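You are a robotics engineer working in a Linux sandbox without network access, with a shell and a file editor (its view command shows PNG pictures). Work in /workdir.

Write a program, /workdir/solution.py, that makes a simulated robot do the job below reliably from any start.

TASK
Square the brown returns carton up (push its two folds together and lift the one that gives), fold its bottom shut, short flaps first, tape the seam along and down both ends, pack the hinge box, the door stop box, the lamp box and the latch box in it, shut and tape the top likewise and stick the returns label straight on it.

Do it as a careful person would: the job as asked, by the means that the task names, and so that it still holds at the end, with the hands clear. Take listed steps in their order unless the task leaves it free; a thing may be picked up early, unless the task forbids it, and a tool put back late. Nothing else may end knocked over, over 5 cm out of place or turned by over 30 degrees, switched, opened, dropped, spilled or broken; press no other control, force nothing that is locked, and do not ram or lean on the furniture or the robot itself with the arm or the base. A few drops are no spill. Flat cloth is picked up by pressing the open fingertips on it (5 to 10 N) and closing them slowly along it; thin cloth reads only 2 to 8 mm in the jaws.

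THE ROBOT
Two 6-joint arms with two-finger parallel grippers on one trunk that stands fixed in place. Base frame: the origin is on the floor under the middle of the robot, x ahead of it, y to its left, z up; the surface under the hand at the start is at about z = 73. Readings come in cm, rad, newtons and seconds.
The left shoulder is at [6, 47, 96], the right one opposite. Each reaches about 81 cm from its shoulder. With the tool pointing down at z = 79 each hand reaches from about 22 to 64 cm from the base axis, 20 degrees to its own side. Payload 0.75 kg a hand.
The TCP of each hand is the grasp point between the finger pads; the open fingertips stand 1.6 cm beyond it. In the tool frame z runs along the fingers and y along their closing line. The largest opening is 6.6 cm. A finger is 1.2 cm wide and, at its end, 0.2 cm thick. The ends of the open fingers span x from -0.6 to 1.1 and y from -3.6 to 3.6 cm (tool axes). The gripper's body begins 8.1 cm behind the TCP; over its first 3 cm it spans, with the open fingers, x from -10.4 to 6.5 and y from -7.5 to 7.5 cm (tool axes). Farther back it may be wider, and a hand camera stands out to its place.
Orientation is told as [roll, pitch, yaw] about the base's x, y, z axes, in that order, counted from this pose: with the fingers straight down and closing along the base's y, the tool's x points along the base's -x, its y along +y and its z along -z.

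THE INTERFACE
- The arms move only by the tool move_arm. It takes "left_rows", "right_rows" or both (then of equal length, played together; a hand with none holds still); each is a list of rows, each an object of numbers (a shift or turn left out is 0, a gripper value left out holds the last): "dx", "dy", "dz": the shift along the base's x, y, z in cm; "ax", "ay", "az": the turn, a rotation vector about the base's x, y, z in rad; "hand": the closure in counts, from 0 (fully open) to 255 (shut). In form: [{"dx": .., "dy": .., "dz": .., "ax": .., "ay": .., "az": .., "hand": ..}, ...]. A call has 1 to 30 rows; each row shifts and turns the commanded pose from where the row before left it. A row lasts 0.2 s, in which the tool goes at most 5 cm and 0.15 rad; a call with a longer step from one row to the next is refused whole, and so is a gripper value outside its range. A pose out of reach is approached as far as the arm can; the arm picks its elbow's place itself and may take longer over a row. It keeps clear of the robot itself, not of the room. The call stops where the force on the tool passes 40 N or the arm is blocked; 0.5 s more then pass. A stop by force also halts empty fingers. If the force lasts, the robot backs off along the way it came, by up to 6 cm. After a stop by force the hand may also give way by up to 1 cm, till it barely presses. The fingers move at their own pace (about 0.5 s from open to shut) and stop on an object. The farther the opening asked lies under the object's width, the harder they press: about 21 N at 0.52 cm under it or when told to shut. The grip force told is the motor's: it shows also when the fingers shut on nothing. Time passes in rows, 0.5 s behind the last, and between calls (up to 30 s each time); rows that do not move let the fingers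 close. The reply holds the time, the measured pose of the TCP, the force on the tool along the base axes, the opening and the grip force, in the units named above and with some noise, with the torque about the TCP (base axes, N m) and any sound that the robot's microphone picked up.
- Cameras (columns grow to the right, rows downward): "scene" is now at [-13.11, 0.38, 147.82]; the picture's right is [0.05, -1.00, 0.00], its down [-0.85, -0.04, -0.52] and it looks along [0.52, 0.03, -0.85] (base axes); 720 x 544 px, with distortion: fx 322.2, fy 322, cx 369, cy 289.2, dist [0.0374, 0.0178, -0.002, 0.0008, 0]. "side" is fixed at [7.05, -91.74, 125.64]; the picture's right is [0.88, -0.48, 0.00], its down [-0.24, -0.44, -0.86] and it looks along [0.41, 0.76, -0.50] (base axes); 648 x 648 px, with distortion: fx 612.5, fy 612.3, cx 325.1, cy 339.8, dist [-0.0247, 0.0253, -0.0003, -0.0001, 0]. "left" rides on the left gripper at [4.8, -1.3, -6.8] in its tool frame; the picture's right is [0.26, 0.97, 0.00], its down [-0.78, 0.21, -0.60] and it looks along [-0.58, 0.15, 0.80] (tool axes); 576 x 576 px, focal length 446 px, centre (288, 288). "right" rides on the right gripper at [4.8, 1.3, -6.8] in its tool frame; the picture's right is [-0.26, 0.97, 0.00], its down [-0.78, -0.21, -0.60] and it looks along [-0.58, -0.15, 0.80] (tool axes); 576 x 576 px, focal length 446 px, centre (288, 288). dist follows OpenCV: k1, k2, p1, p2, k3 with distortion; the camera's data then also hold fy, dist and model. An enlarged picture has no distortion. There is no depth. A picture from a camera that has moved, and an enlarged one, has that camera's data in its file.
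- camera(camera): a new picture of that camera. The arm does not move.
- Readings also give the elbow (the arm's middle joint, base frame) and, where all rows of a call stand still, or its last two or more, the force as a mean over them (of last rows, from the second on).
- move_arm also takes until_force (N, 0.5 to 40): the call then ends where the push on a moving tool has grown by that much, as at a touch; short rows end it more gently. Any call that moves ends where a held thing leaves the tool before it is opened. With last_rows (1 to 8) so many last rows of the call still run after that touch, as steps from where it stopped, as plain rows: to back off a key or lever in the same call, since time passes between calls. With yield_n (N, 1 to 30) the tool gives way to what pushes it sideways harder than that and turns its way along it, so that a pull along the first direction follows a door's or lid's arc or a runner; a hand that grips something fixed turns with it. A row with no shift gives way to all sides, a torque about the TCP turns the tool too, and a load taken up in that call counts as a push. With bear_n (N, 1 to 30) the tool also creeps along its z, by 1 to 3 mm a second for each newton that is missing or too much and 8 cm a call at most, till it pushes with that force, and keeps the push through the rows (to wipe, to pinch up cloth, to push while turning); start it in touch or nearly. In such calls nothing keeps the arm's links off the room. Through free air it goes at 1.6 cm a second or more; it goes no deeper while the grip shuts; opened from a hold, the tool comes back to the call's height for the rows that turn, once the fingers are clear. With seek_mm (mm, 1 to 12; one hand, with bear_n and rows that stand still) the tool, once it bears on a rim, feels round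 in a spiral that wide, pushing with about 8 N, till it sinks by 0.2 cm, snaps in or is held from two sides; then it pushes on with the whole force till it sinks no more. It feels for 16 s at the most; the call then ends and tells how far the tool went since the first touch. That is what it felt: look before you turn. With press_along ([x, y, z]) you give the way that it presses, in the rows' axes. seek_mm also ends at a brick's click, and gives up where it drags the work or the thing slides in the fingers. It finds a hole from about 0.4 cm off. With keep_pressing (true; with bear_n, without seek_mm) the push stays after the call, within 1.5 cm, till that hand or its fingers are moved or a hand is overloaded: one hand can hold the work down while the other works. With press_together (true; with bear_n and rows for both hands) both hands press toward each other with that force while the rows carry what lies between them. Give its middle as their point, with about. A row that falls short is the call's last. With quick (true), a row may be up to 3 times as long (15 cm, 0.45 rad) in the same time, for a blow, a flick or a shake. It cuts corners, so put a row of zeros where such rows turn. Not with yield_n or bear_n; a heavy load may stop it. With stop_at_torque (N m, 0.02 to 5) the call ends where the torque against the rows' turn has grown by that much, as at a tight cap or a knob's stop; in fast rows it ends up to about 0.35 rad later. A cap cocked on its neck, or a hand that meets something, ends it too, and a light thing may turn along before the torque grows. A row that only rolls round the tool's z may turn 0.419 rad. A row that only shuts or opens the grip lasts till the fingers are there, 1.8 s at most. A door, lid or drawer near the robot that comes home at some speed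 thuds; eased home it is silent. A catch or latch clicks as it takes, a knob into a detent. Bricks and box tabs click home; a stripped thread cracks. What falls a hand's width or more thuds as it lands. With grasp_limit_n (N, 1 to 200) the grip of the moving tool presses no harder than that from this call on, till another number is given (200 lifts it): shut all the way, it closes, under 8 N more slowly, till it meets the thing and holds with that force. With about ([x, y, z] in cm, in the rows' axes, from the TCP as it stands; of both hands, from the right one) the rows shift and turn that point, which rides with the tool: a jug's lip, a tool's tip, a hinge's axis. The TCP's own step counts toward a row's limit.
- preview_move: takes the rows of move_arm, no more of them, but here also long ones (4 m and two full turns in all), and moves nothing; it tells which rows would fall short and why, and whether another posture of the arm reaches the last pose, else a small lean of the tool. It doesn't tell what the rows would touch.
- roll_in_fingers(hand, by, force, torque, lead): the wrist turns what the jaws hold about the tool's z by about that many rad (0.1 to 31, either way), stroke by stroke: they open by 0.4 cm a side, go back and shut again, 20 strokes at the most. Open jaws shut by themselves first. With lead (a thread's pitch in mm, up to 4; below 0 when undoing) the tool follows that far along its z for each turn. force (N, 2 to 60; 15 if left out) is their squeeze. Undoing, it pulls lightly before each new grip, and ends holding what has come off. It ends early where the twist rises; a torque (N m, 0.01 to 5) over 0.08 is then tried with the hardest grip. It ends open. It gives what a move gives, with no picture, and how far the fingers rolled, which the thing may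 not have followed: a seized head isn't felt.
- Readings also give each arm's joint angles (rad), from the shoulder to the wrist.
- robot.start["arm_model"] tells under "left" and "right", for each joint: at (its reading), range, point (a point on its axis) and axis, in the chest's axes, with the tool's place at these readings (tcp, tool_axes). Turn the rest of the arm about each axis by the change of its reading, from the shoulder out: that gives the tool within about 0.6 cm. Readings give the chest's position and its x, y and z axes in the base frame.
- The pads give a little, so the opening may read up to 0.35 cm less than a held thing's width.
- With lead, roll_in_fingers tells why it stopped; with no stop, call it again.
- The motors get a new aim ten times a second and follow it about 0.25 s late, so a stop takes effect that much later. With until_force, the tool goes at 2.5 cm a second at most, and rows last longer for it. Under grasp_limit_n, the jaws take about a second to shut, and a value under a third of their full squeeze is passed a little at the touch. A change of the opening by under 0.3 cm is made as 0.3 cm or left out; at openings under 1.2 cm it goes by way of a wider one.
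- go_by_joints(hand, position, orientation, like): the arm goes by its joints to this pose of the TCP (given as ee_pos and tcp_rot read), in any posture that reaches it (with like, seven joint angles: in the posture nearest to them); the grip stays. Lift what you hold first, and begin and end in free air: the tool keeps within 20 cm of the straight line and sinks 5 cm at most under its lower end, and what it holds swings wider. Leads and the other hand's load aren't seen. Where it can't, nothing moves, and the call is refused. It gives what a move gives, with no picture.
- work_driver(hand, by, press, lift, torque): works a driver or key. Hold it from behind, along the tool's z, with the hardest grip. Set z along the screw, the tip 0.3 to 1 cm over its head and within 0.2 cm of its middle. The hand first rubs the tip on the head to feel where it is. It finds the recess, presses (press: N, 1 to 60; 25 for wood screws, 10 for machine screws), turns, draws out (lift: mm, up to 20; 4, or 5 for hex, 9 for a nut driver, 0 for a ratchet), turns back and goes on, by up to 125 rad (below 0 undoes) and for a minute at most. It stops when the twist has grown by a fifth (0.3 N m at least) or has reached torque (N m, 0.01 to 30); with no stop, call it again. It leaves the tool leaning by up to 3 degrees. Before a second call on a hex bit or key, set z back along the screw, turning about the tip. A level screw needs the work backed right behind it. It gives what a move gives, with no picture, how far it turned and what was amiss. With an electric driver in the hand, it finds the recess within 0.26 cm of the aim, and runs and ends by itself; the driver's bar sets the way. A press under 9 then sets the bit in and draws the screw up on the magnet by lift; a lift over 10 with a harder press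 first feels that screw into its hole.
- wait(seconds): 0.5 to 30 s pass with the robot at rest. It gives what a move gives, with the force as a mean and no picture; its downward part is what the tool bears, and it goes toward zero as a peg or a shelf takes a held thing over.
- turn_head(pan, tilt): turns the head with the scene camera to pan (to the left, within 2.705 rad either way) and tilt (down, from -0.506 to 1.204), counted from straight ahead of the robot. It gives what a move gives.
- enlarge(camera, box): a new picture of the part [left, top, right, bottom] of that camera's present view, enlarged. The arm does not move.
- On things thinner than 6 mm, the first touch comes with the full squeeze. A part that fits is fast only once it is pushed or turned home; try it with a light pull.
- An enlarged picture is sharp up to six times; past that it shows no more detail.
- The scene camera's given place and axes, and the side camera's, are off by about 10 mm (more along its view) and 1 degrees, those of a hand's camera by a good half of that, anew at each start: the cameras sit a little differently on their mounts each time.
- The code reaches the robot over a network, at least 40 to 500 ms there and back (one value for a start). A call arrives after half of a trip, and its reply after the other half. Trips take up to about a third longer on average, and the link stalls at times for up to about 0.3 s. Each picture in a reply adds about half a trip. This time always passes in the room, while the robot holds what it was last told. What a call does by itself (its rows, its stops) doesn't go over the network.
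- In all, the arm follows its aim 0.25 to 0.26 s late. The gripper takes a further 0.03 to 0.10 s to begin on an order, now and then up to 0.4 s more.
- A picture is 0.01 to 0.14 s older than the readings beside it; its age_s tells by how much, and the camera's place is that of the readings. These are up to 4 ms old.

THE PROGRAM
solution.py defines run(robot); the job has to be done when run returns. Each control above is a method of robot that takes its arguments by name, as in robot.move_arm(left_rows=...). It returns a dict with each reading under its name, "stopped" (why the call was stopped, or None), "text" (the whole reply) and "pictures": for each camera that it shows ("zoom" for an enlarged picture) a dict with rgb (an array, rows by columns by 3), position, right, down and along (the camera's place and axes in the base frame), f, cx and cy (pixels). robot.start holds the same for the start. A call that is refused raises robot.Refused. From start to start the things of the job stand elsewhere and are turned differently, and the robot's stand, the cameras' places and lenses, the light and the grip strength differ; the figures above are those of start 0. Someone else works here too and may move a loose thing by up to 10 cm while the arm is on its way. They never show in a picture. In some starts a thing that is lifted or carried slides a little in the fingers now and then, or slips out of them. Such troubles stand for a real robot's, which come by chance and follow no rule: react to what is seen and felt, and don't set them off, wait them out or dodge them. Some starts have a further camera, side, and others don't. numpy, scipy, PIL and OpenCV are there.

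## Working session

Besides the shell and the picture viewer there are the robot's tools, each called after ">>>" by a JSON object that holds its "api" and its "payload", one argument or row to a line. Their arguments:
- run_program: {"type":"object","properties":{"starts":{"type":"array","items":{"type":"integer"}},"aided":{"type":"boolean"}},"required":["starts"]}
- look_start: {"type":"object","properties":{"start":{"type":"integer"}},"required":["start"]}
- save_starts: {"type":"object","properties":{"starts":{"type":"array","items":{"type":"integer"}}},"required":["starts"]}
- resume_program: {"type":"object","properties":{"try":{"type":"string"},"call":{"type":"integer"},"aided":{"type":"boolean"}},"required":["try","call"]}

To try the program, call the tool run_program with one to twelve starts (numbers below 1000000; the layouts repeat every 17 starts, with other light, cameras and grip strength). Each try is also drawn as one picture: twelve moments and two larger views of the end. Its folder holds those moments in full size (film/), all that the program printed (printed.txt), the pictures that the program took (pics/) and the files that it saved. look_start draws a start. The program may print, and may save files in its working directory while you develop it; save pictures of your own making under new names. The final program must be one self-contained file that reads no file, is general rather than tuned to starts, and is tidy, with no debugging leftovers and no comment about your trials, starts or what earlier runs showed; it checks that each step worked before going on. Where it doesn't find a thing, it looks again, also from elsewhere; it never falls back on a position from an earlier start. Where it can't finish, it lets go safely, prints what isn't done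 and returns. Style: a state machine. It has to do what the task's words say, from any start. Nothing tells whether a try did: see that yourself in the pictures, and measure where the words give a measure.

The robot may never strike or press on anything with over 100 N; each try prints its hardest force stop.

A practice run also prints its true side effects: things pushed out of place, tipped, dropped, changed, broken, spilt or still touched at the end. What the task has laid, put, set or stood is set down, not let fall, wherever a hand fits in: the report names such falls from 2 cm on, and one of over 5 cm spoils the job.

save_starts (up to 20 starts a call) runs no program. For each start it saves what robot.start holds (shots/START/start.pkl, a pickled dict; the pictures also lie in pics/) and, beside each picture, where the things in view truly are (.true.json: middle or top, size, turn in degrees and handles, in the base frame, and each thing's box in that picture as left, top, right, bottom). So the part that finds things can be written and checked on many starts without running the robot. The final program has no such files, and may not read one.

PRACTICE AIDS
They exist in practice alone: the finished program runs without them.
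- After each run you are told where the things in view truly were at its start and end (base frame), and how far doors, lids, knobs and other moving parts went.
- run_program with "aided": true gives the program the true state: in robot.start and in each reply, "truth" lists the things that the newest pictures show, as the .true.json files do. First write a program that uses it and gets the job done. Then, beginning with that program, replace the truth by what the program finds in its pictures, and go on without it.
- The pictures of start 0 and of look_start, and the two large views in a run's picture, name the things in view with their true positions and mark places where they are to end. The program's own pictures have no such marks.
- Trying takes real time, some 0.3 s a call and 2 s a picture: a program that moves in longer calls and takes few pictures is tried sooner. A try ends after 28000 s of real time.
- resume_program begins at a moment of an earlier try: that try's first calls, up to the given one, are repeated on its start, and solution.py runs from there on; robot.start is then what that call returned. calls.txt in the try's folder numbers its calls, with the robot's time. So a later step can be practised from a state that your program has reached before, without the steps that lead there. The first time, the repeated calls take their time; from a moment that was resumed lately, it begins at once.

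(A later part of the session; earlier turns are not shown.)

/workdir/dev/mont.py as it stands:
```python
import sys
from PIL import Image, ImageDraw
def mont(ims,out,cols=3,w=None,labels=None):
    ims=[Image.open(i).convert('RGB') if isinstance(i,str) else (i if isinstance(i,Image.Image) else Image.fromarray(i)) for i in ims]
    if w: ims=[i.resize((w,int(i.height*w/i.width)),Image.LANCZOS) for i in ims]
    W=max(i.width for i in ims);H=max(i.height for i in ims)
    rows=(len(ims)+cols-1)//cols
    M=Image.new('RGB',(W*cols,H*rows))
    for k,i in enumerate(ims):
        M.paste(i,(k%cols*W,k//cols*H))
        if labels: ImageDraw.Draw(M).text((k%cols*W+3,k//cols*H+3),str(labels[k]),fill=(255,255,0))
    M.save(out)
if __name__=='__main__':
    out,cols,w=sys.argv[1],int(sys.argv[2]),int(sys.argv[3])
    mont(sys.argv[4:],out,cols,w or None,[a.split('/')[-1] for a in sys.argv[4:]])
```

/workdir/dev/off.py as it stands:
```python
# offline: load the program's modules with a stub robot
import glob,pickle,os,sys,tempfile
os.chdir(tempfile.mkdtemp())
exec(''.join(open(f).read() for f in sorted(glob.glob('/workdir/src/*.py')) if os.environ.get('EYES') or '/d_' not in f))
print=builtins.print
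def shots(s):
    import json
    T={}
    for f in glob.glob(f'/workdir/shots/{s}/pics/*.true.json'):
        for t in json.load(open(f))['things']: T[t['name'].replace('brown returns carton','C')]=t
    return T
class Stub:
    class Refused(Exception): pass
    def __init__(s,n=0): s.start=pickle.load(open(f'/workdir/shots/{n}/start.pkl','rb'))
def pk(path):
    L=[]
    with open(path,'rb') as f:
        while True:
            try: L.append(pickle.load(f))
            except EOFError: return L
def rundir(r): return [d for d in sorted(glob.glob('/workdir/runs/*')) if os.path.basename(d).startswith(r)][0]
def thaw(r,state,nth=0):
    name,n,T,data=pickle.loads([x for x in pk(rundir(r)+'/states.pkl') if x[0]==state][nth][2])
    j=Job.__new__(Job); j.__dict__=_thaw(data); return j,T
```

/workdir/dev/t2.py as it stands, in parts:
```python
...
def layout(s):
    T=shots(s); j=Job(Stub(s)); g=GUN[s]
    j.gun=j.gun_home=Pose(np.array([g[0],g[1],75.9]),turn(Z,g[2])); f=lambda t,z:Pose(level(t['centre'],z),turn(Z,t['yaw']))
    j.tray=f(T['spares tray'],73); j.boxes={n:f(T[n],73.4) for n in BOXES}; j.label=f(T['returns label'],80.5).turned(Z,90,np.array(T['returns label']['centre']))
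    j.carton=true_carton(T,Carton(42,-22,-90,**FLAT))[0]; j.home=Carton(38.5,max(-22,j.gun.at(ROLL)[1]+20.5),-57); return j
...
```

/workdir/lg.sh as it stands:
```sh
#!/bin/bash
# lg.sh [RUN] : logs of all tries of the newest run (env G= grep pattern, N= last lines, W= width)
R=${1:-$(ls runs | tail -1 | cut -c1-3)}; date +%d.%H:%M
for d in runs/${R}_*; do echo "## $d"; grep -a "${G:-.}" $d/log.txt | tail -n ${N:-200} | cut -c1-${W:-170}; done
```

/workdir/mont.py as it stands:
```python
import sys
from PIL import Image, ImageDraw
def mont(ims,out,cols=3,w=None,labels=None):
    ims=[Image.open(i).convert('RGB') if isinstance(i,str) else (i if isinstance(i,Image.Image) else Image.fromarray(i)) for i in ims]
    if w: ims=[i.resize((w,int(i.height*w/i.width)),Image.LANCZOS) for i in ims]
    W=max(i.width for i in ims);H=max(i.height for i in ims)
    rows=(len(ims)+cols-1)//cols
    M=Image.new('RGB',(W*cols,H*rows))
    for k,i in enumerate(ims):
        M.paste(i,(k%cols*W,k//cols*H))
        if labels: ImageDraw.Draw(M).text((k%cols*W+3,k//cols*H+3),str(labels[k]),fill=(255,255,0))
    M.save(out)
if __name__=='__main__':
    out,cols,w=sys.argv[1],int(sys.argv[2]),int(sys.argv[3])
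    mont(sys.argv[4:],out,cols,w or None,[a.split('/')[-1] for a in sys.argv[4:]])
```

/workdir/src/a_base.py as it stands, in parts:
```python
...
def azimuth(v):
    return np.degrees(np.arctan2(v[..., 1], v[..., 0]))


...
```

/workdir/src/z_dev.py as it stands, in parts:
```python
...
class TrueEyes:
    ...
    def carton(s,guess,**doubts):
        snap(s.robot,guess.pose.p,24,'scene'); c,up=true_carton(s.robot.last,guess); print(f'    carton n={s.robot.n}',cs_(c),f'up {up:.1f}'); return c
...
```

```bash
cd /workdir; ls runs | tail -5; N=45 W=190 ./lg.sh 070 | grep -av "^   n=" | head -120; ls runs/070_start8/pics runs/070_start8/film
```

```text
069_start14
069_start8
070_start13
070_start7
070_start8
30.02:14
## runs/070_start13
== square_up n=83 t=118.8
    carton n=92 (38.5,-22.2) yaw -58 roll 1 th 78.9 N0 F-5 L0 R0 | 1 -1 -1 0 up 0.2
    carton n=99 (38.9,-22.4) yaw -58 roll 1 th 91.7 N0 F-6 L0 R0 | 1 -1 -1 0 up 0.1
    carton n=106 (39.2,-22.4) yaw -55 roll 0 th 84.7 N0 F-8 L0 R0 | 0 -1 -1 1 up 0.1
== fold_short_flaps n=106 t=159.6
    carton n=107 (39.2,-22.4) yaw -55 roll 0 th 84.7 N0 F-8 L0 R0 | 0 -1 -1 1 up 0.1
    carton n=114 (39.2,-22.4) yaw -55 roll 0 th 84.7 N0 F-8 L0 R0 | 0 -1 -1 1 up 0.1
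== crease_right_flap n=125 t=186.8
    carton n=127 (40.1,-22.5) yaw -53 roll 0 th 87.6 N0 F-11 L110 R56 | -1 -1 -1 1 up 0.1
== fold_far_flap n=135 t=199.8
FAILED     ~~~~~~~~~~~^^^^^^^^^^^^^^^^^^^^^^^^^^^^^^^^^^^^^^^^^^^^^^^^^^^^^^^^^^^^^^^^^^^^^^^^^^^^^^^^^^^^^^^^^^^^^^^^^^^^^
  File "solution.py", line 732, in travel
    self.arms.travel(hand, poses, self.others(*without) + self.carton.blocks(), gently)
    ~~~~~~~~~~~~~~~~^^^^^^^^^^^^^^^^^^^^^^^^^^^^^^^^^^^^^^^^^^^^^^^^^^^^^^^^^^^^^^^^^^^
  File "solution.py", line 527, in travel
    raise Trouble(f"the {hand} arm has no posture for {poses[0].p.round()}")
<run_path>.Trouble: the right arm has no posture for [ 50. -11. 105.]
## runs/070_start7
== survey n=0 t=0.0
    carton n=3 (46.8,-33.2) yaw -78 roll 90 th 2.0 N0 F0 L0 R-0 | 0 0 0 0 up 0.0
== drag_flat n=11 t=4.5
    carton n=12 (46.8,-33.2) yaw -78 roll 90 th 2.0 N0 F0 L0 R-0 | 0 0 0 0 up 0.0
    carton n=15 (46.8,-33.2) yaw -78 roll 90 th 2.0 N0 F0 L0 R-0 | 0 0 0 0 up 0.1
== drag_flat n=21 t=26.7
    carton n=22 (44.0,-31.9) yaw -82 roll 90 th 2.0 N0 F0 L0 R-0 | 0 0 0 0 up 0.0
    carton n=25 (44.0,-31.9) yaw -82 roll 90 th 2.0 N0 F0 L0 R-0 | 0 0 0 0 up 0.1
== drag_flat n=31 t=42.1
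    carton n=32 (42.1,-31.2) yaw -84 roll 90 th 2.0 N0 F0 L0 R-0 | 0 0 0 0 up 0.0
    carton n=35 (42.2,-31.2) yaw -84 roll 90 th 2.0 N0 F0 L0 R-0 | 0 0 0 0 up 0.1
== drag_flat n=41 t=57.2
    carton n=42 (40.9,-30.7) yaw -86 roll 90 th 2.0 N0 F0 L0 R-0 | 0 0 0 0 up 0.0
    carton n=45 (40.9,-30.7) yaw -86 roll 90 th 2.0 N0 F0 L0 R-0 | 0 0 0 0 up 0.1
== drag_flat n=51 t=71.8
    carton n=52 (40.3,-30.4) yaw -87 roll 90 th 2.0 N0 F0 L0 R-0 | 0 0 0 0 up 0.0
== open_up n=52 t=71.8
    carton n=59 (40.3,-30.4) yaw -87 roll 90 th 2.0 N0 F0 L0 R-0 | 0 0 0 0 up 0.0
    carton n=80 (41.1,-29.3) yaw -85 roll 90 th 14.7 N0 F0 L0 R-0 | 0 0 0 0 up -0.0
== push_out n=80 t=122.5
    carton n=86 (44.4,-29.2) yaw -89 roll 90 th 13.6 N0 F0 L0 R-0 | 0 0 0 0 up -0.0
== push_out n=86 t=134.2
== stand_up n=86 t=134.2
    carton n=90 (44.5,-29.2) yaw -89 roll 90 th 13.6 N0 F0 L0 R-0 | 0 0 0 0 up 0.0
    carton n=96 (39.3,-21.4) yaw -56 roll -6 th 22.0 N0 F1 L0 R0 | 1 -1 0 0 up 0.2
== square_up n=96 t=155.5
    carton n=105 (40.0,-23.6) yaw -58 roll -5 th 69.0 N0 F9 L1 R-1 | 1 2 -1 0 up 2.3
FAILED     ~~~~~~~~~~~^^^^^^^^^^^^^^^^^^^^^^^^^^^^^^^^^^^^^^^^^^^^^^^^^^^^^^^^^^^^^^^^^^^^^^^^^^^^^
  File "solution.py", line 732, in travel
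    self.arms.travel(hand, poses, self.others(*without) + self.carton.blocks(), gently)
    ~~~~~~~~~~~~~~~~^^^^^^^^^^^^^^^^^^^^^^^^^^^^^^^^^^^^^^^^^^^^^^^^^^^^^^^^^^^^^^^^^^^
  File "solution.py", line 527, in travel
    raise Trouble(f"the {hand} arm has no posture for {poses[0].p.round()}")
<run_path>.Trouble: the left arm has no posture for [29. -5. 90.]
## runs/070_start8
== survey n=0 t=0.0
    carton n=4 (38.7,-13.7) yaw -84 roll 90 th 2.0 N0 F0 L0 R0 | 0 0 0 0 up 0.0
== drag_flat n=11 t=4.9
    carton n=12 (38.7,-13.7) yaw -84 roll 90 th 2.0 N0 F0 L0 R0 | 0 0 0 0 up 0.0
    carton n=18 (38.7,-13.6) yaw -84 roll 90 th 2.0 N0 F0 L0 R0 | 0 0 0 0 up 0.1
== drag_flat n=27 t=27.9
    carton n=28 (45.0,-7.5) yaw -90 roll 90 th 2.0 N0 F0 L0 R0 | 0 0 0 0 up 0.0
== open_up n=28 t=27.9
    carton n=35 (44.9,-7.5) yaw -90 roll 90 th 2.0 N0 F0 L0 R-0 | 0 0 0 0 up 0.0
    carton n=54 (45.0,-7.5) yaw -90 roll 90 th 15.0 N0 F0 L0 R0 | 0 0 0 0 up 0.0
== push_out n=54 t=69.5
== stand_up n=54 t=69.5
    carton n=58 (43.2,-7.2) yaw -95 roll 90 th 14.3 N0 F0 L0 R-0 | 0 0 0 0 up 0.0
FAILED                                           ~~~~~^^
  File "solution.py", line 882, in stand_up
    self.unmoved()
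    ~~~~~~~~~~~~^^
  File "solution.py", line 747, in unmoved
    raise Trouble("the carton has been moved")
<run_path>.Trouble: the carton has been moved
runs/070_start8/film:
00_0s.png
01_5s.png
02_11s.png
03_22s.png
04_28s.png
05_35s.png
06_40s.png
07_45s.png
08_52s.png
09_66s.png
10_72s.png
11_74s.png

runs/070_start8/pics:
000_left.json
000_left.png
000_right.json
000_right.png
000_scene.json
000_scene.png
000_side.json
000_side.png
004_zoom.json
004_zoom.png
005_zoom.json
005_zoom.png
007_zoom.json
007_zoom.png
008_zoom.json
008_zoom.png
009_zoom.json
009_zoom.png
010_zoom.json
010_zoom.png
011_zoom.json
011_zoom.png
012_zoom.json
012_zoom.png
013_zoom.json
013_zoom.png
020_zoom.json
020_zoom.png
033_zoom.json
033_zoom.png
041_zoom.json
041_zoom.png
065_zoom.json
065_zoom.png
070_zoom.json
070_zoom.png
071_zoom.json
071_zoom.png
```

```bash
cd /workdir; python3 mont.py v/a.png 3 600 runs/070_start8/film/09* runs/070_start8/film/1* runs/070_start8/pics/065_zoom.png runs/070_start8/pics/070_zoom.png runs/070_start8/pics/071_zoom.png; ls runs/070_start7/film; python3 mont.py v/b.png 3 600 runs/070_start7/film/09* runs/070_start7/film/1* $(ls runs/070_start7/pics/*zoom.png | tail -3); ls runs/070_start8; cat runs/070_start8/printed.txt | head -30; tail -8 runs/070_start8/calls.txt | cut -c1-200
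```

```text
00_0s.png
01_7s.png
02_25s.png
03_38s.png
04_57s.png
05_70s.png
06_87s.png
07_98s.png
08_119s.png
09_134s.png
10_161s.png
11_179s.png
calls.txt
film
film.png
log.txt
pics
printed.txt
shots.pkl
solution.py
states.pkl
52 68.0 s go_by_joints
53 69.5 s go_by_joints
54 69.6 s enlarge
55 70.4 s move_arm
56 72.2 s go_by_joints
57 73.9 s go_by_joints
58 73.9 s enlarge
59 74.1 s enlarge
```

View /workdir/v/a.png

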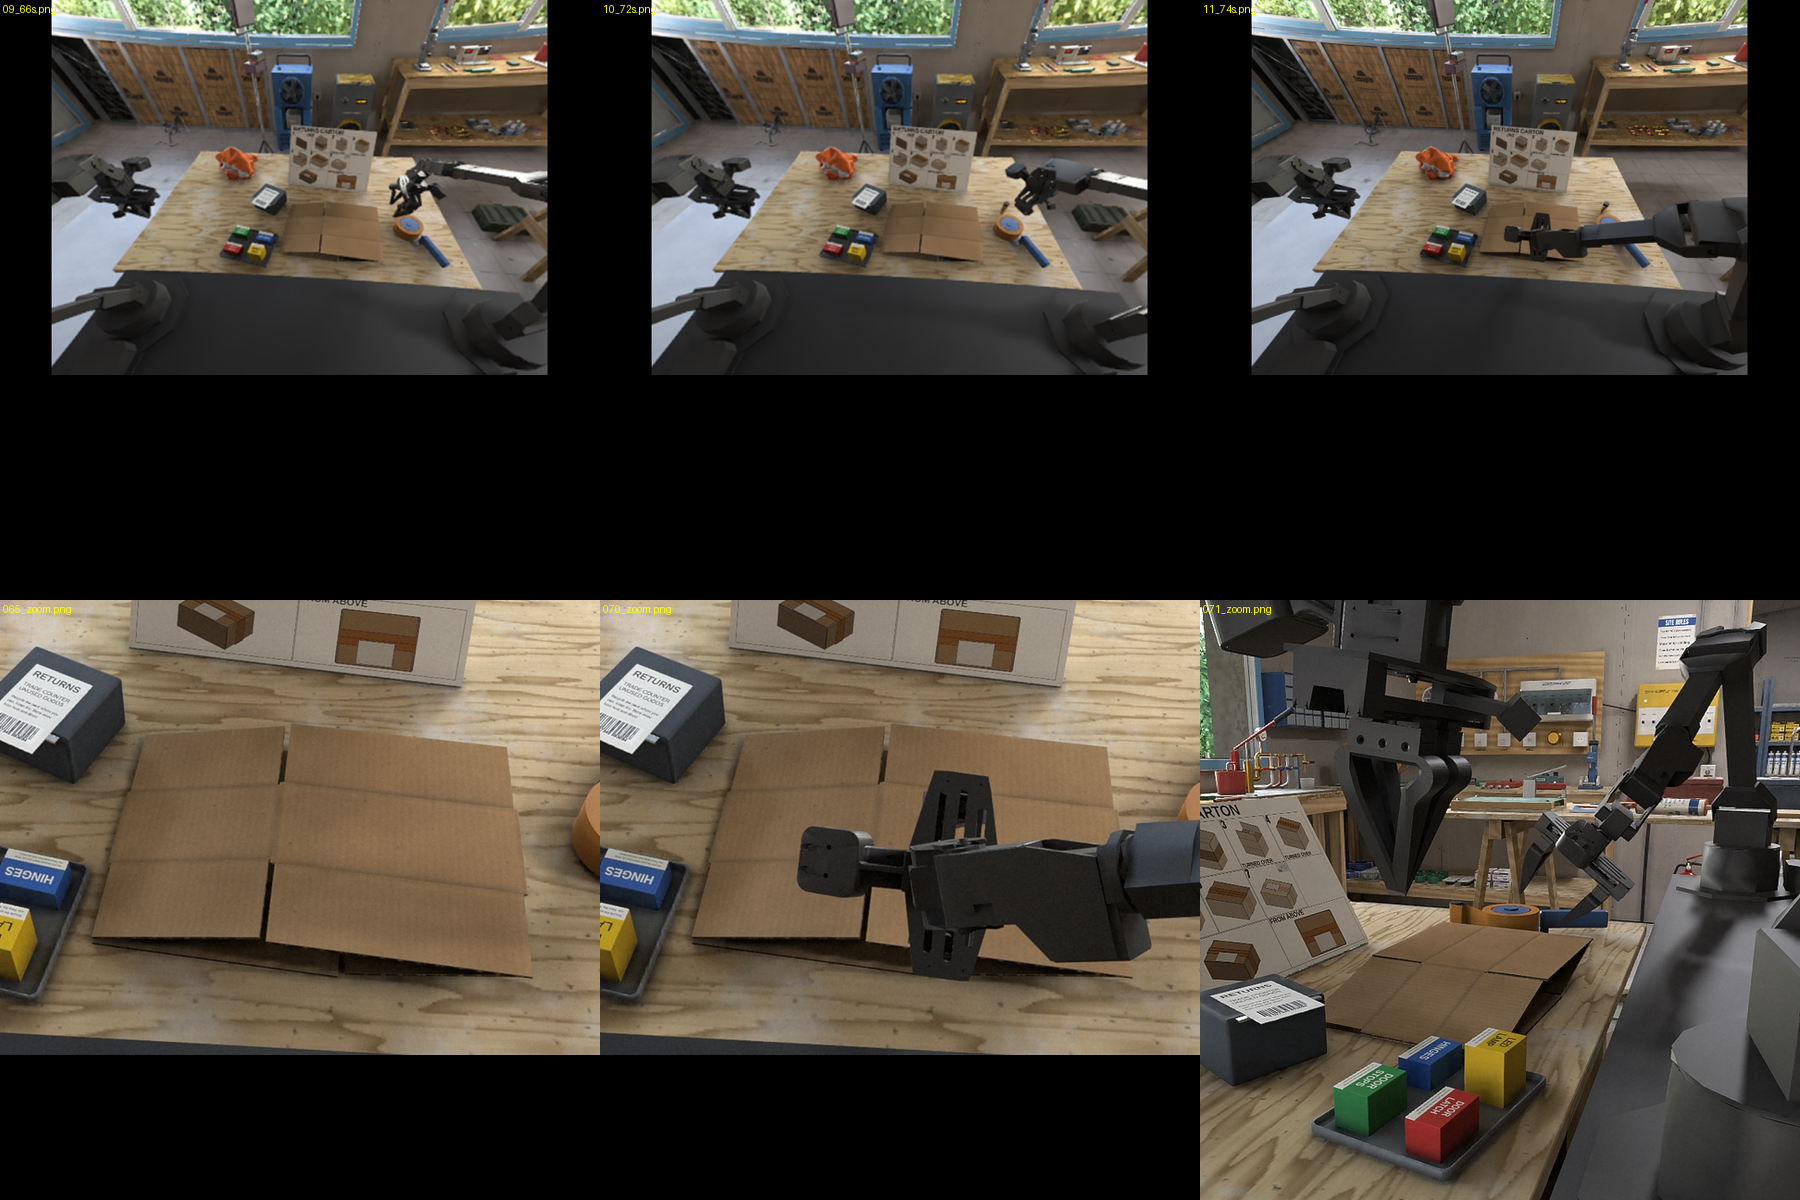

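View /workdir/v/b.png

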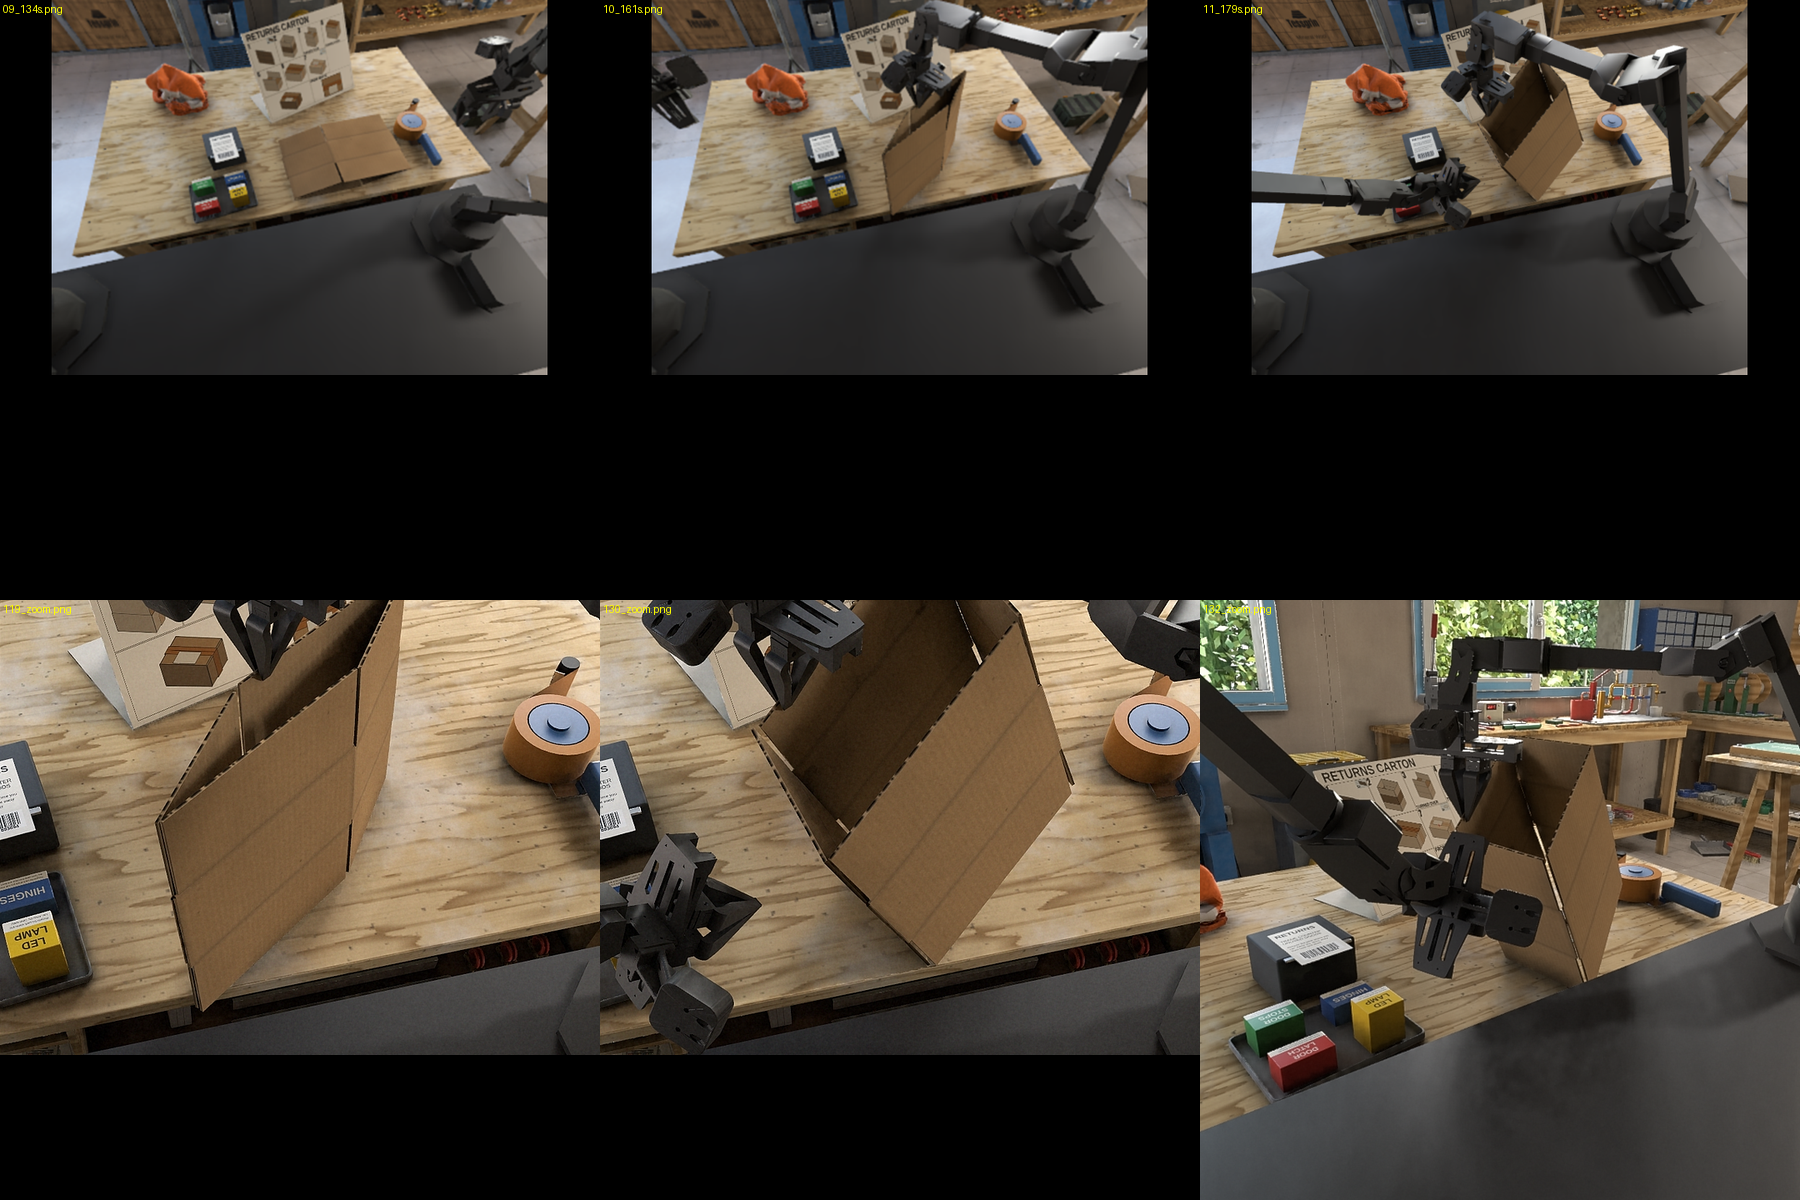

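```bash
cd /workdir; cat dev/e2_turn2.py; echo ------; cat dev/e2_pack.py; echo -----; cat dev/e2.py; echo -----; d=$(ls -d runs/064* | head -1); awk '/^def go/,0' $d/solution.py | head -60; tail -45 $d/solution.py | cut -c1-260
```

```text
def run(robot):
  try:
    robot=Spy(robot); a=Arms(robot) if 'left_ee_pos' in robot.start else None
    if a is None: robot.start=robot.wait(seconds=.5); a=Arms(robot)
    robot.camera(camera='scene'); T=robot.T
    e=heading(T['C']['yaw']); m=np.cross(Z,e); C=np.array(T['C']['centre'])
    things=[block((36.4,18.5,76),(20,15,6.5),-95),block((54.5,15.7,76.7),(12,12,7.6)),block((43.5,-57,76),(30,12,6),10)]
    lying=[block(level(C-4.1*m,81.8),(24.4,19,17.5),azimuth(e))]
    a.travel(LEFT,Pose(np.array([32,30,100.]),tool(-30,25)),things+lying); st(a,LEFT)
    a.grip(RIGHT,OPEN)
    E=C-13.55*m; c1=np.array([41,-25,0.]); e1=heading(-62); m1=np.cross(Z,e1)
    hold0=Pose(E,np.stack([e,m,Z],1)); hold1=Pose(c1+8.5*m1+92.1*Z,turn(e1,-90)@np.stack([e1,m1,Z],1))
    best=None
    for skew in(0,-15,-30):
      for roll in(90,-90):
        g=tip(E+2.4*m,tool(azimuth(m)+skew,90,roll)); rel=hold0.inverse()@g; g=g.turned(e,-15,g.p)
        way=[g.back(5),g]+[hold0.toward(hold1,f).shifted((2+3.5*sin(180*f))*Z)@rel for f in np.linspace(.15,1,7)]+[hold1@rel]
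        q,w=a.best_posture(RIGHT,way)
        print(skew,roll,q,w,None if q is None else a.space(RIGHT,things+lying).room(q))
        if q is not None and(best is None or w+skew*.002>best[0]): best=(w+skew*.002,way)
    way=best[1]
    a.travel(RIGHT,way,things+lying); st(a,RIGHT)
    a.reach(right=way[1]); a.grip(RIGHT,SHUT); st(a,RIGHT); snap(robot,c1+85*Z,26)
    a.glide(right=way[2:6]); snap(robot,c1+85*Z,26)
    a.glide(right=way[6:-1]); snap(robot,c1+85*Z,26)
    a.reach(right=way[-1],step=.7); st(a,RIGHT); snap(robot,c1+85*Z,26)
    a.grip(RIGHT,OPEN); a.glide(right=way[-1].shifted(6*Z)); snap(robot,c1+85*Z,26); st(a,RIGHT)
  except Exception: print(traceback.format_exc())
------
def run(robot):
  try:
    robot=Spy(robot); a=Arms(robot)
    robot.camera(camera='scene'); T=robot.T
    a.grip(LEFT,OPEN)
    def carton():
        e=heading(T['C']['yaw']); m=np.cross(Z,e); return level(np.array(T['C']['centre'])-8.6*m),e,m
    def things():
        c,e,m=carton(); return [block((36.4,18.5,73.6),(20,15,1.2),-95),block((54.5,15.7,76.7),(12,12,7.6)),block((43.5,-57,76),(30,12,6),10),block(c+82.5*Z,(24.4,17.4,19),azimuth(e))]
    S=np.array([31,-3,BENCH])
    for name,s,t in(('hinge box',-5.2,3.2),('door stop box',-5.2,-3.2),('lamp box',2,3.3),('latch box',2,-3.2)):
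        B=T[name]; H=B['size'][2]; foot=Pose(level(B['centre'],B['foot_top_z'][0]),turn(Z,B['yaw'])); up=max(2.3,H-1.8)
        stage=Pose(S,turn(Z,-60)); opts=[]
        for f in(0,180):
            g=Pose(foot.p+up*Z,tool(B['yaw']+f,12)); end=Pose(S+(up+.1)*Z,tool(-60,12)); way=[g.shifted(8*Z),g,g.shifted(8*Z)]
            opts.append((a.best_posture(LEFT,way+[end.shifted(8*Z),end])[1],way,end))
        _,way,end=max(opts,key=lambda o:o[0])
        a.travel(LEFT,way+[end.shifted(8*Z),end],things()); a.reach(left=way[1]); a.grip(LEFT,SHUT,limit=10); st(a,LEFT,'grip'); print(a.reply['left_grasp_force'])
        a.glide(left=[way[2],end.shifted(8*Z),end.shifted(Z)]); st(a,LEFT); a.settle(LEFT); a.glide(left=end.shifted(-.1*Z),step=.5); a.grip(LEFT,OPEN); a.glide(left=end.shifted(9*Z))
        a.travel(LEFT,Pose(np.array([32,25,95.]),tool(-40,15)),things()); snap(robot,S,15,'scene',(name,))
        robot.camera(camera='scene'); B=T[name]; tilt=28 if s<0 else 5; up=max(2.5,H-1.6); az=wrap(B['yaw']-120,180)+120
        g=Pose(level(B['centre'],BENCH+up),tool(az,tilt)); c,e,m=carton(); sg=np.sign(t)
        F=Pose(c+s*e+t*m+(73.75+up+.55)*Z,turn(e,16*sg)@tool(azimuth(-e),tilt)); print('lean',F.R[:,2]@m*sg)
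        F0=F.shifted(-m*((F.at((0,0,-9.4))-c)@m)); rail=np.array([F0.at((x,y,-8.1)) for x in(-3.6,3) for y in(-7.5,7.5)])
        lo=rail[(rail-c)@m*sg<0,2].min(); hi=rail[(rail-c)@m*sg>0,2].min(); print('rail',lo,hi,(F0.p-c)@m)
        path=[F0.shifted((95+up-F0.p[2])*Z),F0.shifted(.8*sg*m+(93-lo)*Z),F0.shifted(.8*sg*m+(90.5-lo)*Z),F0.shifted(-.8*sg*m+(92.8-hi)*Z),F0.shifted(-.8*sg*m+(90.5-hi)*Z),F0.shifted(Z)]
        a.travel(RIGHT,[g.shifted(8*Z),g,g.shifted(20*Z)]+path,things()); a.reach(right=g); a.grip(RIGHT,SHUT,limit=10); st(a,RIGHT,'grip')
        a.reach(right=[g.shifted(20*Z),path[0]]); a.glide(right=path[1:],step=1.2); st(a,RIGHT,'in')
        a.glide(right=F0.shifted(-.1*Z),step=.5); st(a,RIGHT,'down'); w=a.opening(RIGHT)
        a.grip(RIGHT,255*(1-(w+1.3)/6.6)); a.glide(right=[F0.shifted(8*Z),F0.shifted(19*Z)]); snap(robot,c+82*Z,18,'scene',(name,'C')); robot.camera(camera='right'); a.grip(RIGHT,OPEN)
        print('   in carton',np.array([e,m,Z])@(np.array(T[name]['centre'])-carton()[0]))
        a.travel(RIGHT,Pose(np.array([38,-35,102.]),tool(90,15)),things())
  except Exception: print(traceback.format_exc())
-----
def stand(T):
    C=np.array(T['C']['centre']); e=heading(T['C']['yaw'])
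    for k in('C front bottom flap','C back bottom flap'):
        if k in T: a=level(T[k]['axis']); e=unit(a)*np.sign(a@e)
    up=T['C inside']['top'][2]>C[2]; m=np.cross(Z,e)*(1 if up else -1); c=level(C)+8.67*m
    if e[1]>0: e=-e
    return c,e,np.cross(Z,e)
def run(robot):
  try:
    robot=Spy(robot); a=Arms(robot); a.wait(); robot.camera(camera='scene'); T=robot.T; c,e,m=stand(T); print(c,e)
    for h in HANDS: a.take_stock(h)
    things=[block((36.4,18.5,76),(20,15,6.5),-95),block((54.5,15.7,76.7),(12,12,7.6)),block((43.5,-57,76),(30,12,6),10),block(c+82.4*Z,(24.4,17.4,18.8),azimuth(e))]
    a.glide(**{h:a.pose(h).back(3).shifted(3*Z) for h in HANDS})
    a.travel(RIGHT,Pose(np.array([38,-40,105.]),tool(90,15)),things)
    L=np.array([51.9,15.7,80.5]); E=L-5.7*X; top=91.9
    best=None
    for roll in(90,-90):
        g=tip(E+1.5*X,tool(0,58,roll)); f=tip(c-4.2*e-4.4*m+(top+1.2)*Z,tool(azimuth(e),58,roll))
        way=[g.shifted(-4*X+2*Z),g,g.shifted(18*Z-4*X),f.shifted(6*Z),f]; q,w=a.best_posture(LEFT,way); print(roll,q,w)
        if best is None or w>best[0]: best=w,way
    way=best[1]; N=('label',)
    a.grip(LEFT,140); a.travel(LEFT,way,things); a.settle(LEFT); snap(robot,L,12,'scene',N); robot.camera(camera='left')
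    a.reach(left=way[1]); st(a,LEFT); robot.camera(camera='left'); a.grip(LEFT,SHUT); st(a,LEFT); print(a.reply['left_grasp_force']); snap(robot,L,12,'scene',N)
    g=way[1]
    a.glide(left=g.shifted(2*Z),step=.5); st(a,LEFT); snap(robot,L,12,'scene',N)
    a.glide(left=g.shifted(6*Z),step=.5); st(a,LEFT); snap(robot,L+3*Z,12,'scene',N)
    a.glide(left=g.shifted(12*Z),step=.5); st(a,LEFT); snap(robot,L+9*Z,12,'scene',N); snap(robot,L+9*Z,12,'side',N)
    a.glide(left=[way[2],way[3]]); a.settle(LEFT); st(a,LEFT); snap(robot,c+95*Z,14,'side',N); snap(robot,c+95*Z,14,'scene',N); robot.camera(camera='left')
    print(robot.T['returns label'])
    a.reach(left=way[4],step=.7); st(a,LEFT); snap(robot,c+92*Z,14,'side',N)
    a.grip(RIGHT,SHUT); P=lambda s,t,z:tip(c+s*e+t*m+(top+z)*Z,tool(azimuth(-e),12))
    a.travel(RIGHT,[P(3.5,-4.4,6),P(3.5,-4.4,0)],things); a.reach(right=P(3.5,-4.4,2)); a.glide(right=Push(P(3.5,-4.4,0),-7*Z),step=.5); st(a,RIGHT); snap(robot,c+92*Z,14,'side',N)
    a.grip(LEFT,190); snap(robot,c+92*Z,14,'side',N)
    a.glide(left=way[4].shifted(-5*e+.5*Z),step=.5); st(a,LEFT); snap(robot,c+92*Z,14,'side',N)
    a.glide(left=way[4].shifted(-12*e+8*Z)); 
    a.glide(right=Push(P(-5,-4.4,0),-5*Z),step=1); snap(robot,c+92*Z,14,'side',N)
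    a.glide(right=P(-5,-4.4,12)); snap(robot,c+92*Z,14,'side',N); snap(robot,c+92*Z,14,'scene',('label','C'))
    print(robot.T['returns label'])
  except Exception: print(traceback.format_exc())
-----
        elif 'inside' not in n: out.append(f"{n}:{t['centre']} y{t['yaw']} t{t['tilt']} z{t['foot_top_z']} {t.get('handles','')}")
    print('   T',' '.join(sorted(out)))
def _proj(c,P):
    P=np.asarray(P,float)-c['position']; return np.array([c['f']*(P@c['right'])/(P@c['along'])+c['cx'],c['f']*(P@c['down'])/(P@c['along'])+c['cy']])
def snap(robot,P,rad=20,cam='side',names=('C',)):
    if not hasattr(Spy,'cams'): Spy.cams={}
    if cam not in Spy.cams: Spy.cams[cam]=robot.start.get('pictures',{}).get(cam) or robot.camera(camera=cam)['pictures'][cam]
    c=Spy.cams[cam]; uv=_proj(c,P); s=c['f']*rad/np.linalg.norm(np.array(P)-c['position']); H,W=c['rgb'].shape[:2]
    r=robot.enlarge(camera=cam,box=[int(max(0,uv[0]-s)),int(max(0,uv[1]-s)),int(min(W,uv[0]+s)),int(min(H,uv[1]+s))]); tr(robot.last,names); return r
CALL0=325
def stand(T):
    C=np.array(T['C']['centre']); e=heading(T['C']['yaw']); m=np.cross(Z,e)
    return level(C+8.5*m),e,m
def run(robot):
  try:
    robot=Spy(robot); a=Arms(robot); a.wait(); robot.camera(camera='scene'); c,e,m=stand(robot.T)
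    for h in HANDS: a.take_stock(h)
    things=[block((36.4,18.5,76),(20,15,6.5),-95),block((54.5,15.7,76.7),(12,12,7.6)),block((43.5,-57,76),(30,12,6),10)]
    box=lambda:[block(c+82.4*Z,(24.4,17.4,18.8),azimuth(e))]
    a.glide(**{h:a.pose(h).back(3).shifted(3*Z) for h in HANDS})
    def ends(gap,ang,rise=0):
        out={}
        for h,s in((LEFT,1),(RIGHT,-1)):
            P=c+87*Z-3*m-s*(12.2+gap)*e
            out[h]=tip(P,tool(azimuth(s*e),86)).turned(e,-ang,c+8.7*m+BENCH*Z).shifted(rise*Z)
        return out
    for h in HANDS:
        a.travel(h,[ends(3,0)[h]]+[ends(0,0)[h].turned(e,-x,ends(0,0)[h].p) for x in(0,30,60,90)],things+box()); st(a,h,'travel')
    for h in HANDS: a.grip(h,100)
    a.reach(**ends(.8,0))
    for h in HANDS: st(a,h,'near')
    mid=lambda:(a.pose(LEFT).p+a.pose(RIGHT).p)/2
    a.carry_between(mid(),[np.zeros(6)]*8,7)
    a.carry_between(mid(),[np.r_[0,0,.7,0,0,0]]*6,7); snap(robot,c+85*Z,26)
    for h in HANDS: st(a,h,'up')
    a.carry_between(mid(),[np.r_[6/18*m,-np.radians(5)*e]]*18,7); snap(robot,c+85*Z,26)
    for h in HANDS: st(a,h,'rolled')
    z=mid()[2]-(BENCH+8.7+3); print('down',z)
    a.carry_between(mid(),[np.r_[0,0,-(z+1)/10,0,0,0]]*10,7); snap(robot,c+85*Z,26)
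    for h in HANDS: st(a,h,'down')
    a.glide(**{h:a.pose(h).back(4) for h in HANDS}); snap(robot,c+85*Z,26)
    for h in HANDS: st(a,h,'off')
    for k,v in robot.last.items():
        if k[0]=='C': print(k,{x:y for x,y in v.items() if x in('centre','top','pivot','axis')})
  except Exception: print(traceback.format_exc())
```

```bash
cd /workdir; cat > /tmp/t.py <<'E'
exec(open('/workdir/dev/t2.py').read().split("if __name__")[0])
for s in range(17):
    j=layout(s); T=shots(s)
    f=lambda p:'(%.0f,%.0f,%.0f)'%(p.p[0],p.p[1],azimuth(p.R[:,0]))
    print(s,'C(%.0f,%.0f,%.0f)'%j.carton[:3],'gun',f(j.gun),'tray',f(j.tray),'label',f(j.label),' '.join(n[:4]+f(b) for n,b in j.boxes.items()))
print({k:(v.get('centre'),v.get('size')) for k,v in T.items() if not k.startswith('C')})
E
python3 /tmp/t.py; python3 -c "
import cv2,glob,numpy as np
ims=[cv2.resize(cv2.imread(f'/workdir/shots/{s}/pics/000_scene.png' if glob.glob(f'/workdir/shots/{s}/pics/000_scene.png') else glob.glob(f'/workdir/shots/{s}/pics/*scene.png')[0]),(450,340),interpolation=cv2.INTER_AREA) for s in range(17)]
ims+=[ims[0]*0]*3
cv2.imwrite('/workdir/v/a.png',np.vstack([np.hstack(ims[i:i+4]) for i in range(0,20,4)]))"
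```

```text
0 C(40,-30,-77) gun (32,-64,11) tray (35,11,-87) label (50,2,29) hing(31,16,-87) door(31,6,-87) lamp(38,17,-87) latc(39,7,-87)
1 C(37,-22,-93) gun (33,-62,5) tray (35,13,83) label (51,8,-14) hing(38,8,83) door(39,18,83) lamp(30,8,83) latc(31,19,83)
2 C(37,-18,-93) gun (34,-56,9) tray (34,15,3) label (52,19,13) hing(29,11,3) door(40,11,3) lamp(29,18,3) latc(39,19,3)
3 C(47,-30,-90) gun (37,-70,8) tray (38,14,-71) label (57,6,0) hing(33,17,-71) door(36,8,-71) lamp(40,20,-71) latc(44,10,-71)
4 C(44,-22,-106) gun (36,-70,4) tray (34,15,8) label (52,8,12) hing(30,10,8) door(40,12,8) lamp(29,18,8) latc(39,20,8)
5 C(47,-30,-90) gun (40,-63,3) tray (40,15,12) label (59,10,25) hing(36,10,12) door(46,12,12) lamp(34,18,12) latc(44,20,12)
6 C(44,-21,-89) gun (41,-54,3) tray (39,14,-89) label (58,15,-34) hing(35,19,-89) door(35,8,-89) lamp(42,19,-89) latc(43,8,-89)
7 C(47,-33,-78) gun (42,-65,1) tray (37,13,96) label (52,10,7) hing(42,8,96) door(41,18,96) lamp(34,7,96) latc(33,18,96)
8 C(39,-14,-84) gun (34,-47,20) tray (34,26,79) label (56,23,-25) hing(37,20,79) door(39,30,79) lamp(30,22,79) latc(31,32,79)
9 C(43,-21,-91) gun (36,-57,11) tray (35,15,-69) label (52,22,-24) hing(29,18,-69) door(33,9,-69) lamp(36,21,-69) latc(40,12,-69)
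10 C(45,-21,-96) gun (38,-60,11) tray (37,14,117) label (55,14,4) hing(43,11,117) door(38,20,117) lamp(36,8,117) latc(31,16,117)
11 C(45,-34,-65) gun (34,-69,6) tray (33,11,85) label (49,5,21) hing(36,5,85) door(37,16,85) lamp(29,6,85) latc(29,16,85)
12 C(45,-26,-96) gun (37,-67,5) tray (35,10,-99) label (54,10,-17) hing(32,16,-99) door(31,6,-99) lamp(40,15,-99) latc(38,5,-99)
13 C(47,-24,-107) gun (36,-57,9) tray (40,21,90) label (58,10,15) hing(44,16,90) door(44,26,90) lamp(36,16,90) latc(36,26,90)
14 C(42,-20,-90) gun (34,-60,11) tray (36,18,-95) label (52,16,0) hing(33,24,-95) door(32,14,-95) lamp(41,23,-95) latc(40,13,-95)
15 C(45,-23,-90) gun (41,-69,5) tray (39,19,75) label (58,6,0) hing(41,13,75) door(44,23,75) lamp(34,15,75) latc(36,25,75)
16 C(46,-20,-77) gun (45,-49,7) tray (40,29,-175) label (58,22,-16) hing(45,34,-175) door(35,33,-175) lamp(46,26,-175) latc(36,25,-175)
{'hinge box': ([45.2, 33.6, 74.9], [6.4, 4.0, 3.0]), 'door stop box': ([35.0, 32.8, 75.4], [6.0, 4.0, 4.0]), 'lamp box': ([45.8, 25.8, 76.3], [5.0, 4.4, 5.8]), 'latch box': ([35.7, 24.8, 75.1], [6.6, 3.6, 3.4]), 'returns label': ([58.5, 22.5, 80.5], [7.6, 11.4, 0.0]), 'spares tray': ([40.3, 29.2, 73.6], [20.0, 15.0, 1.2]), 'label feeder': ([61.0, 21.8, 76.7], [12.0, 11.8, 7.5])}
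```

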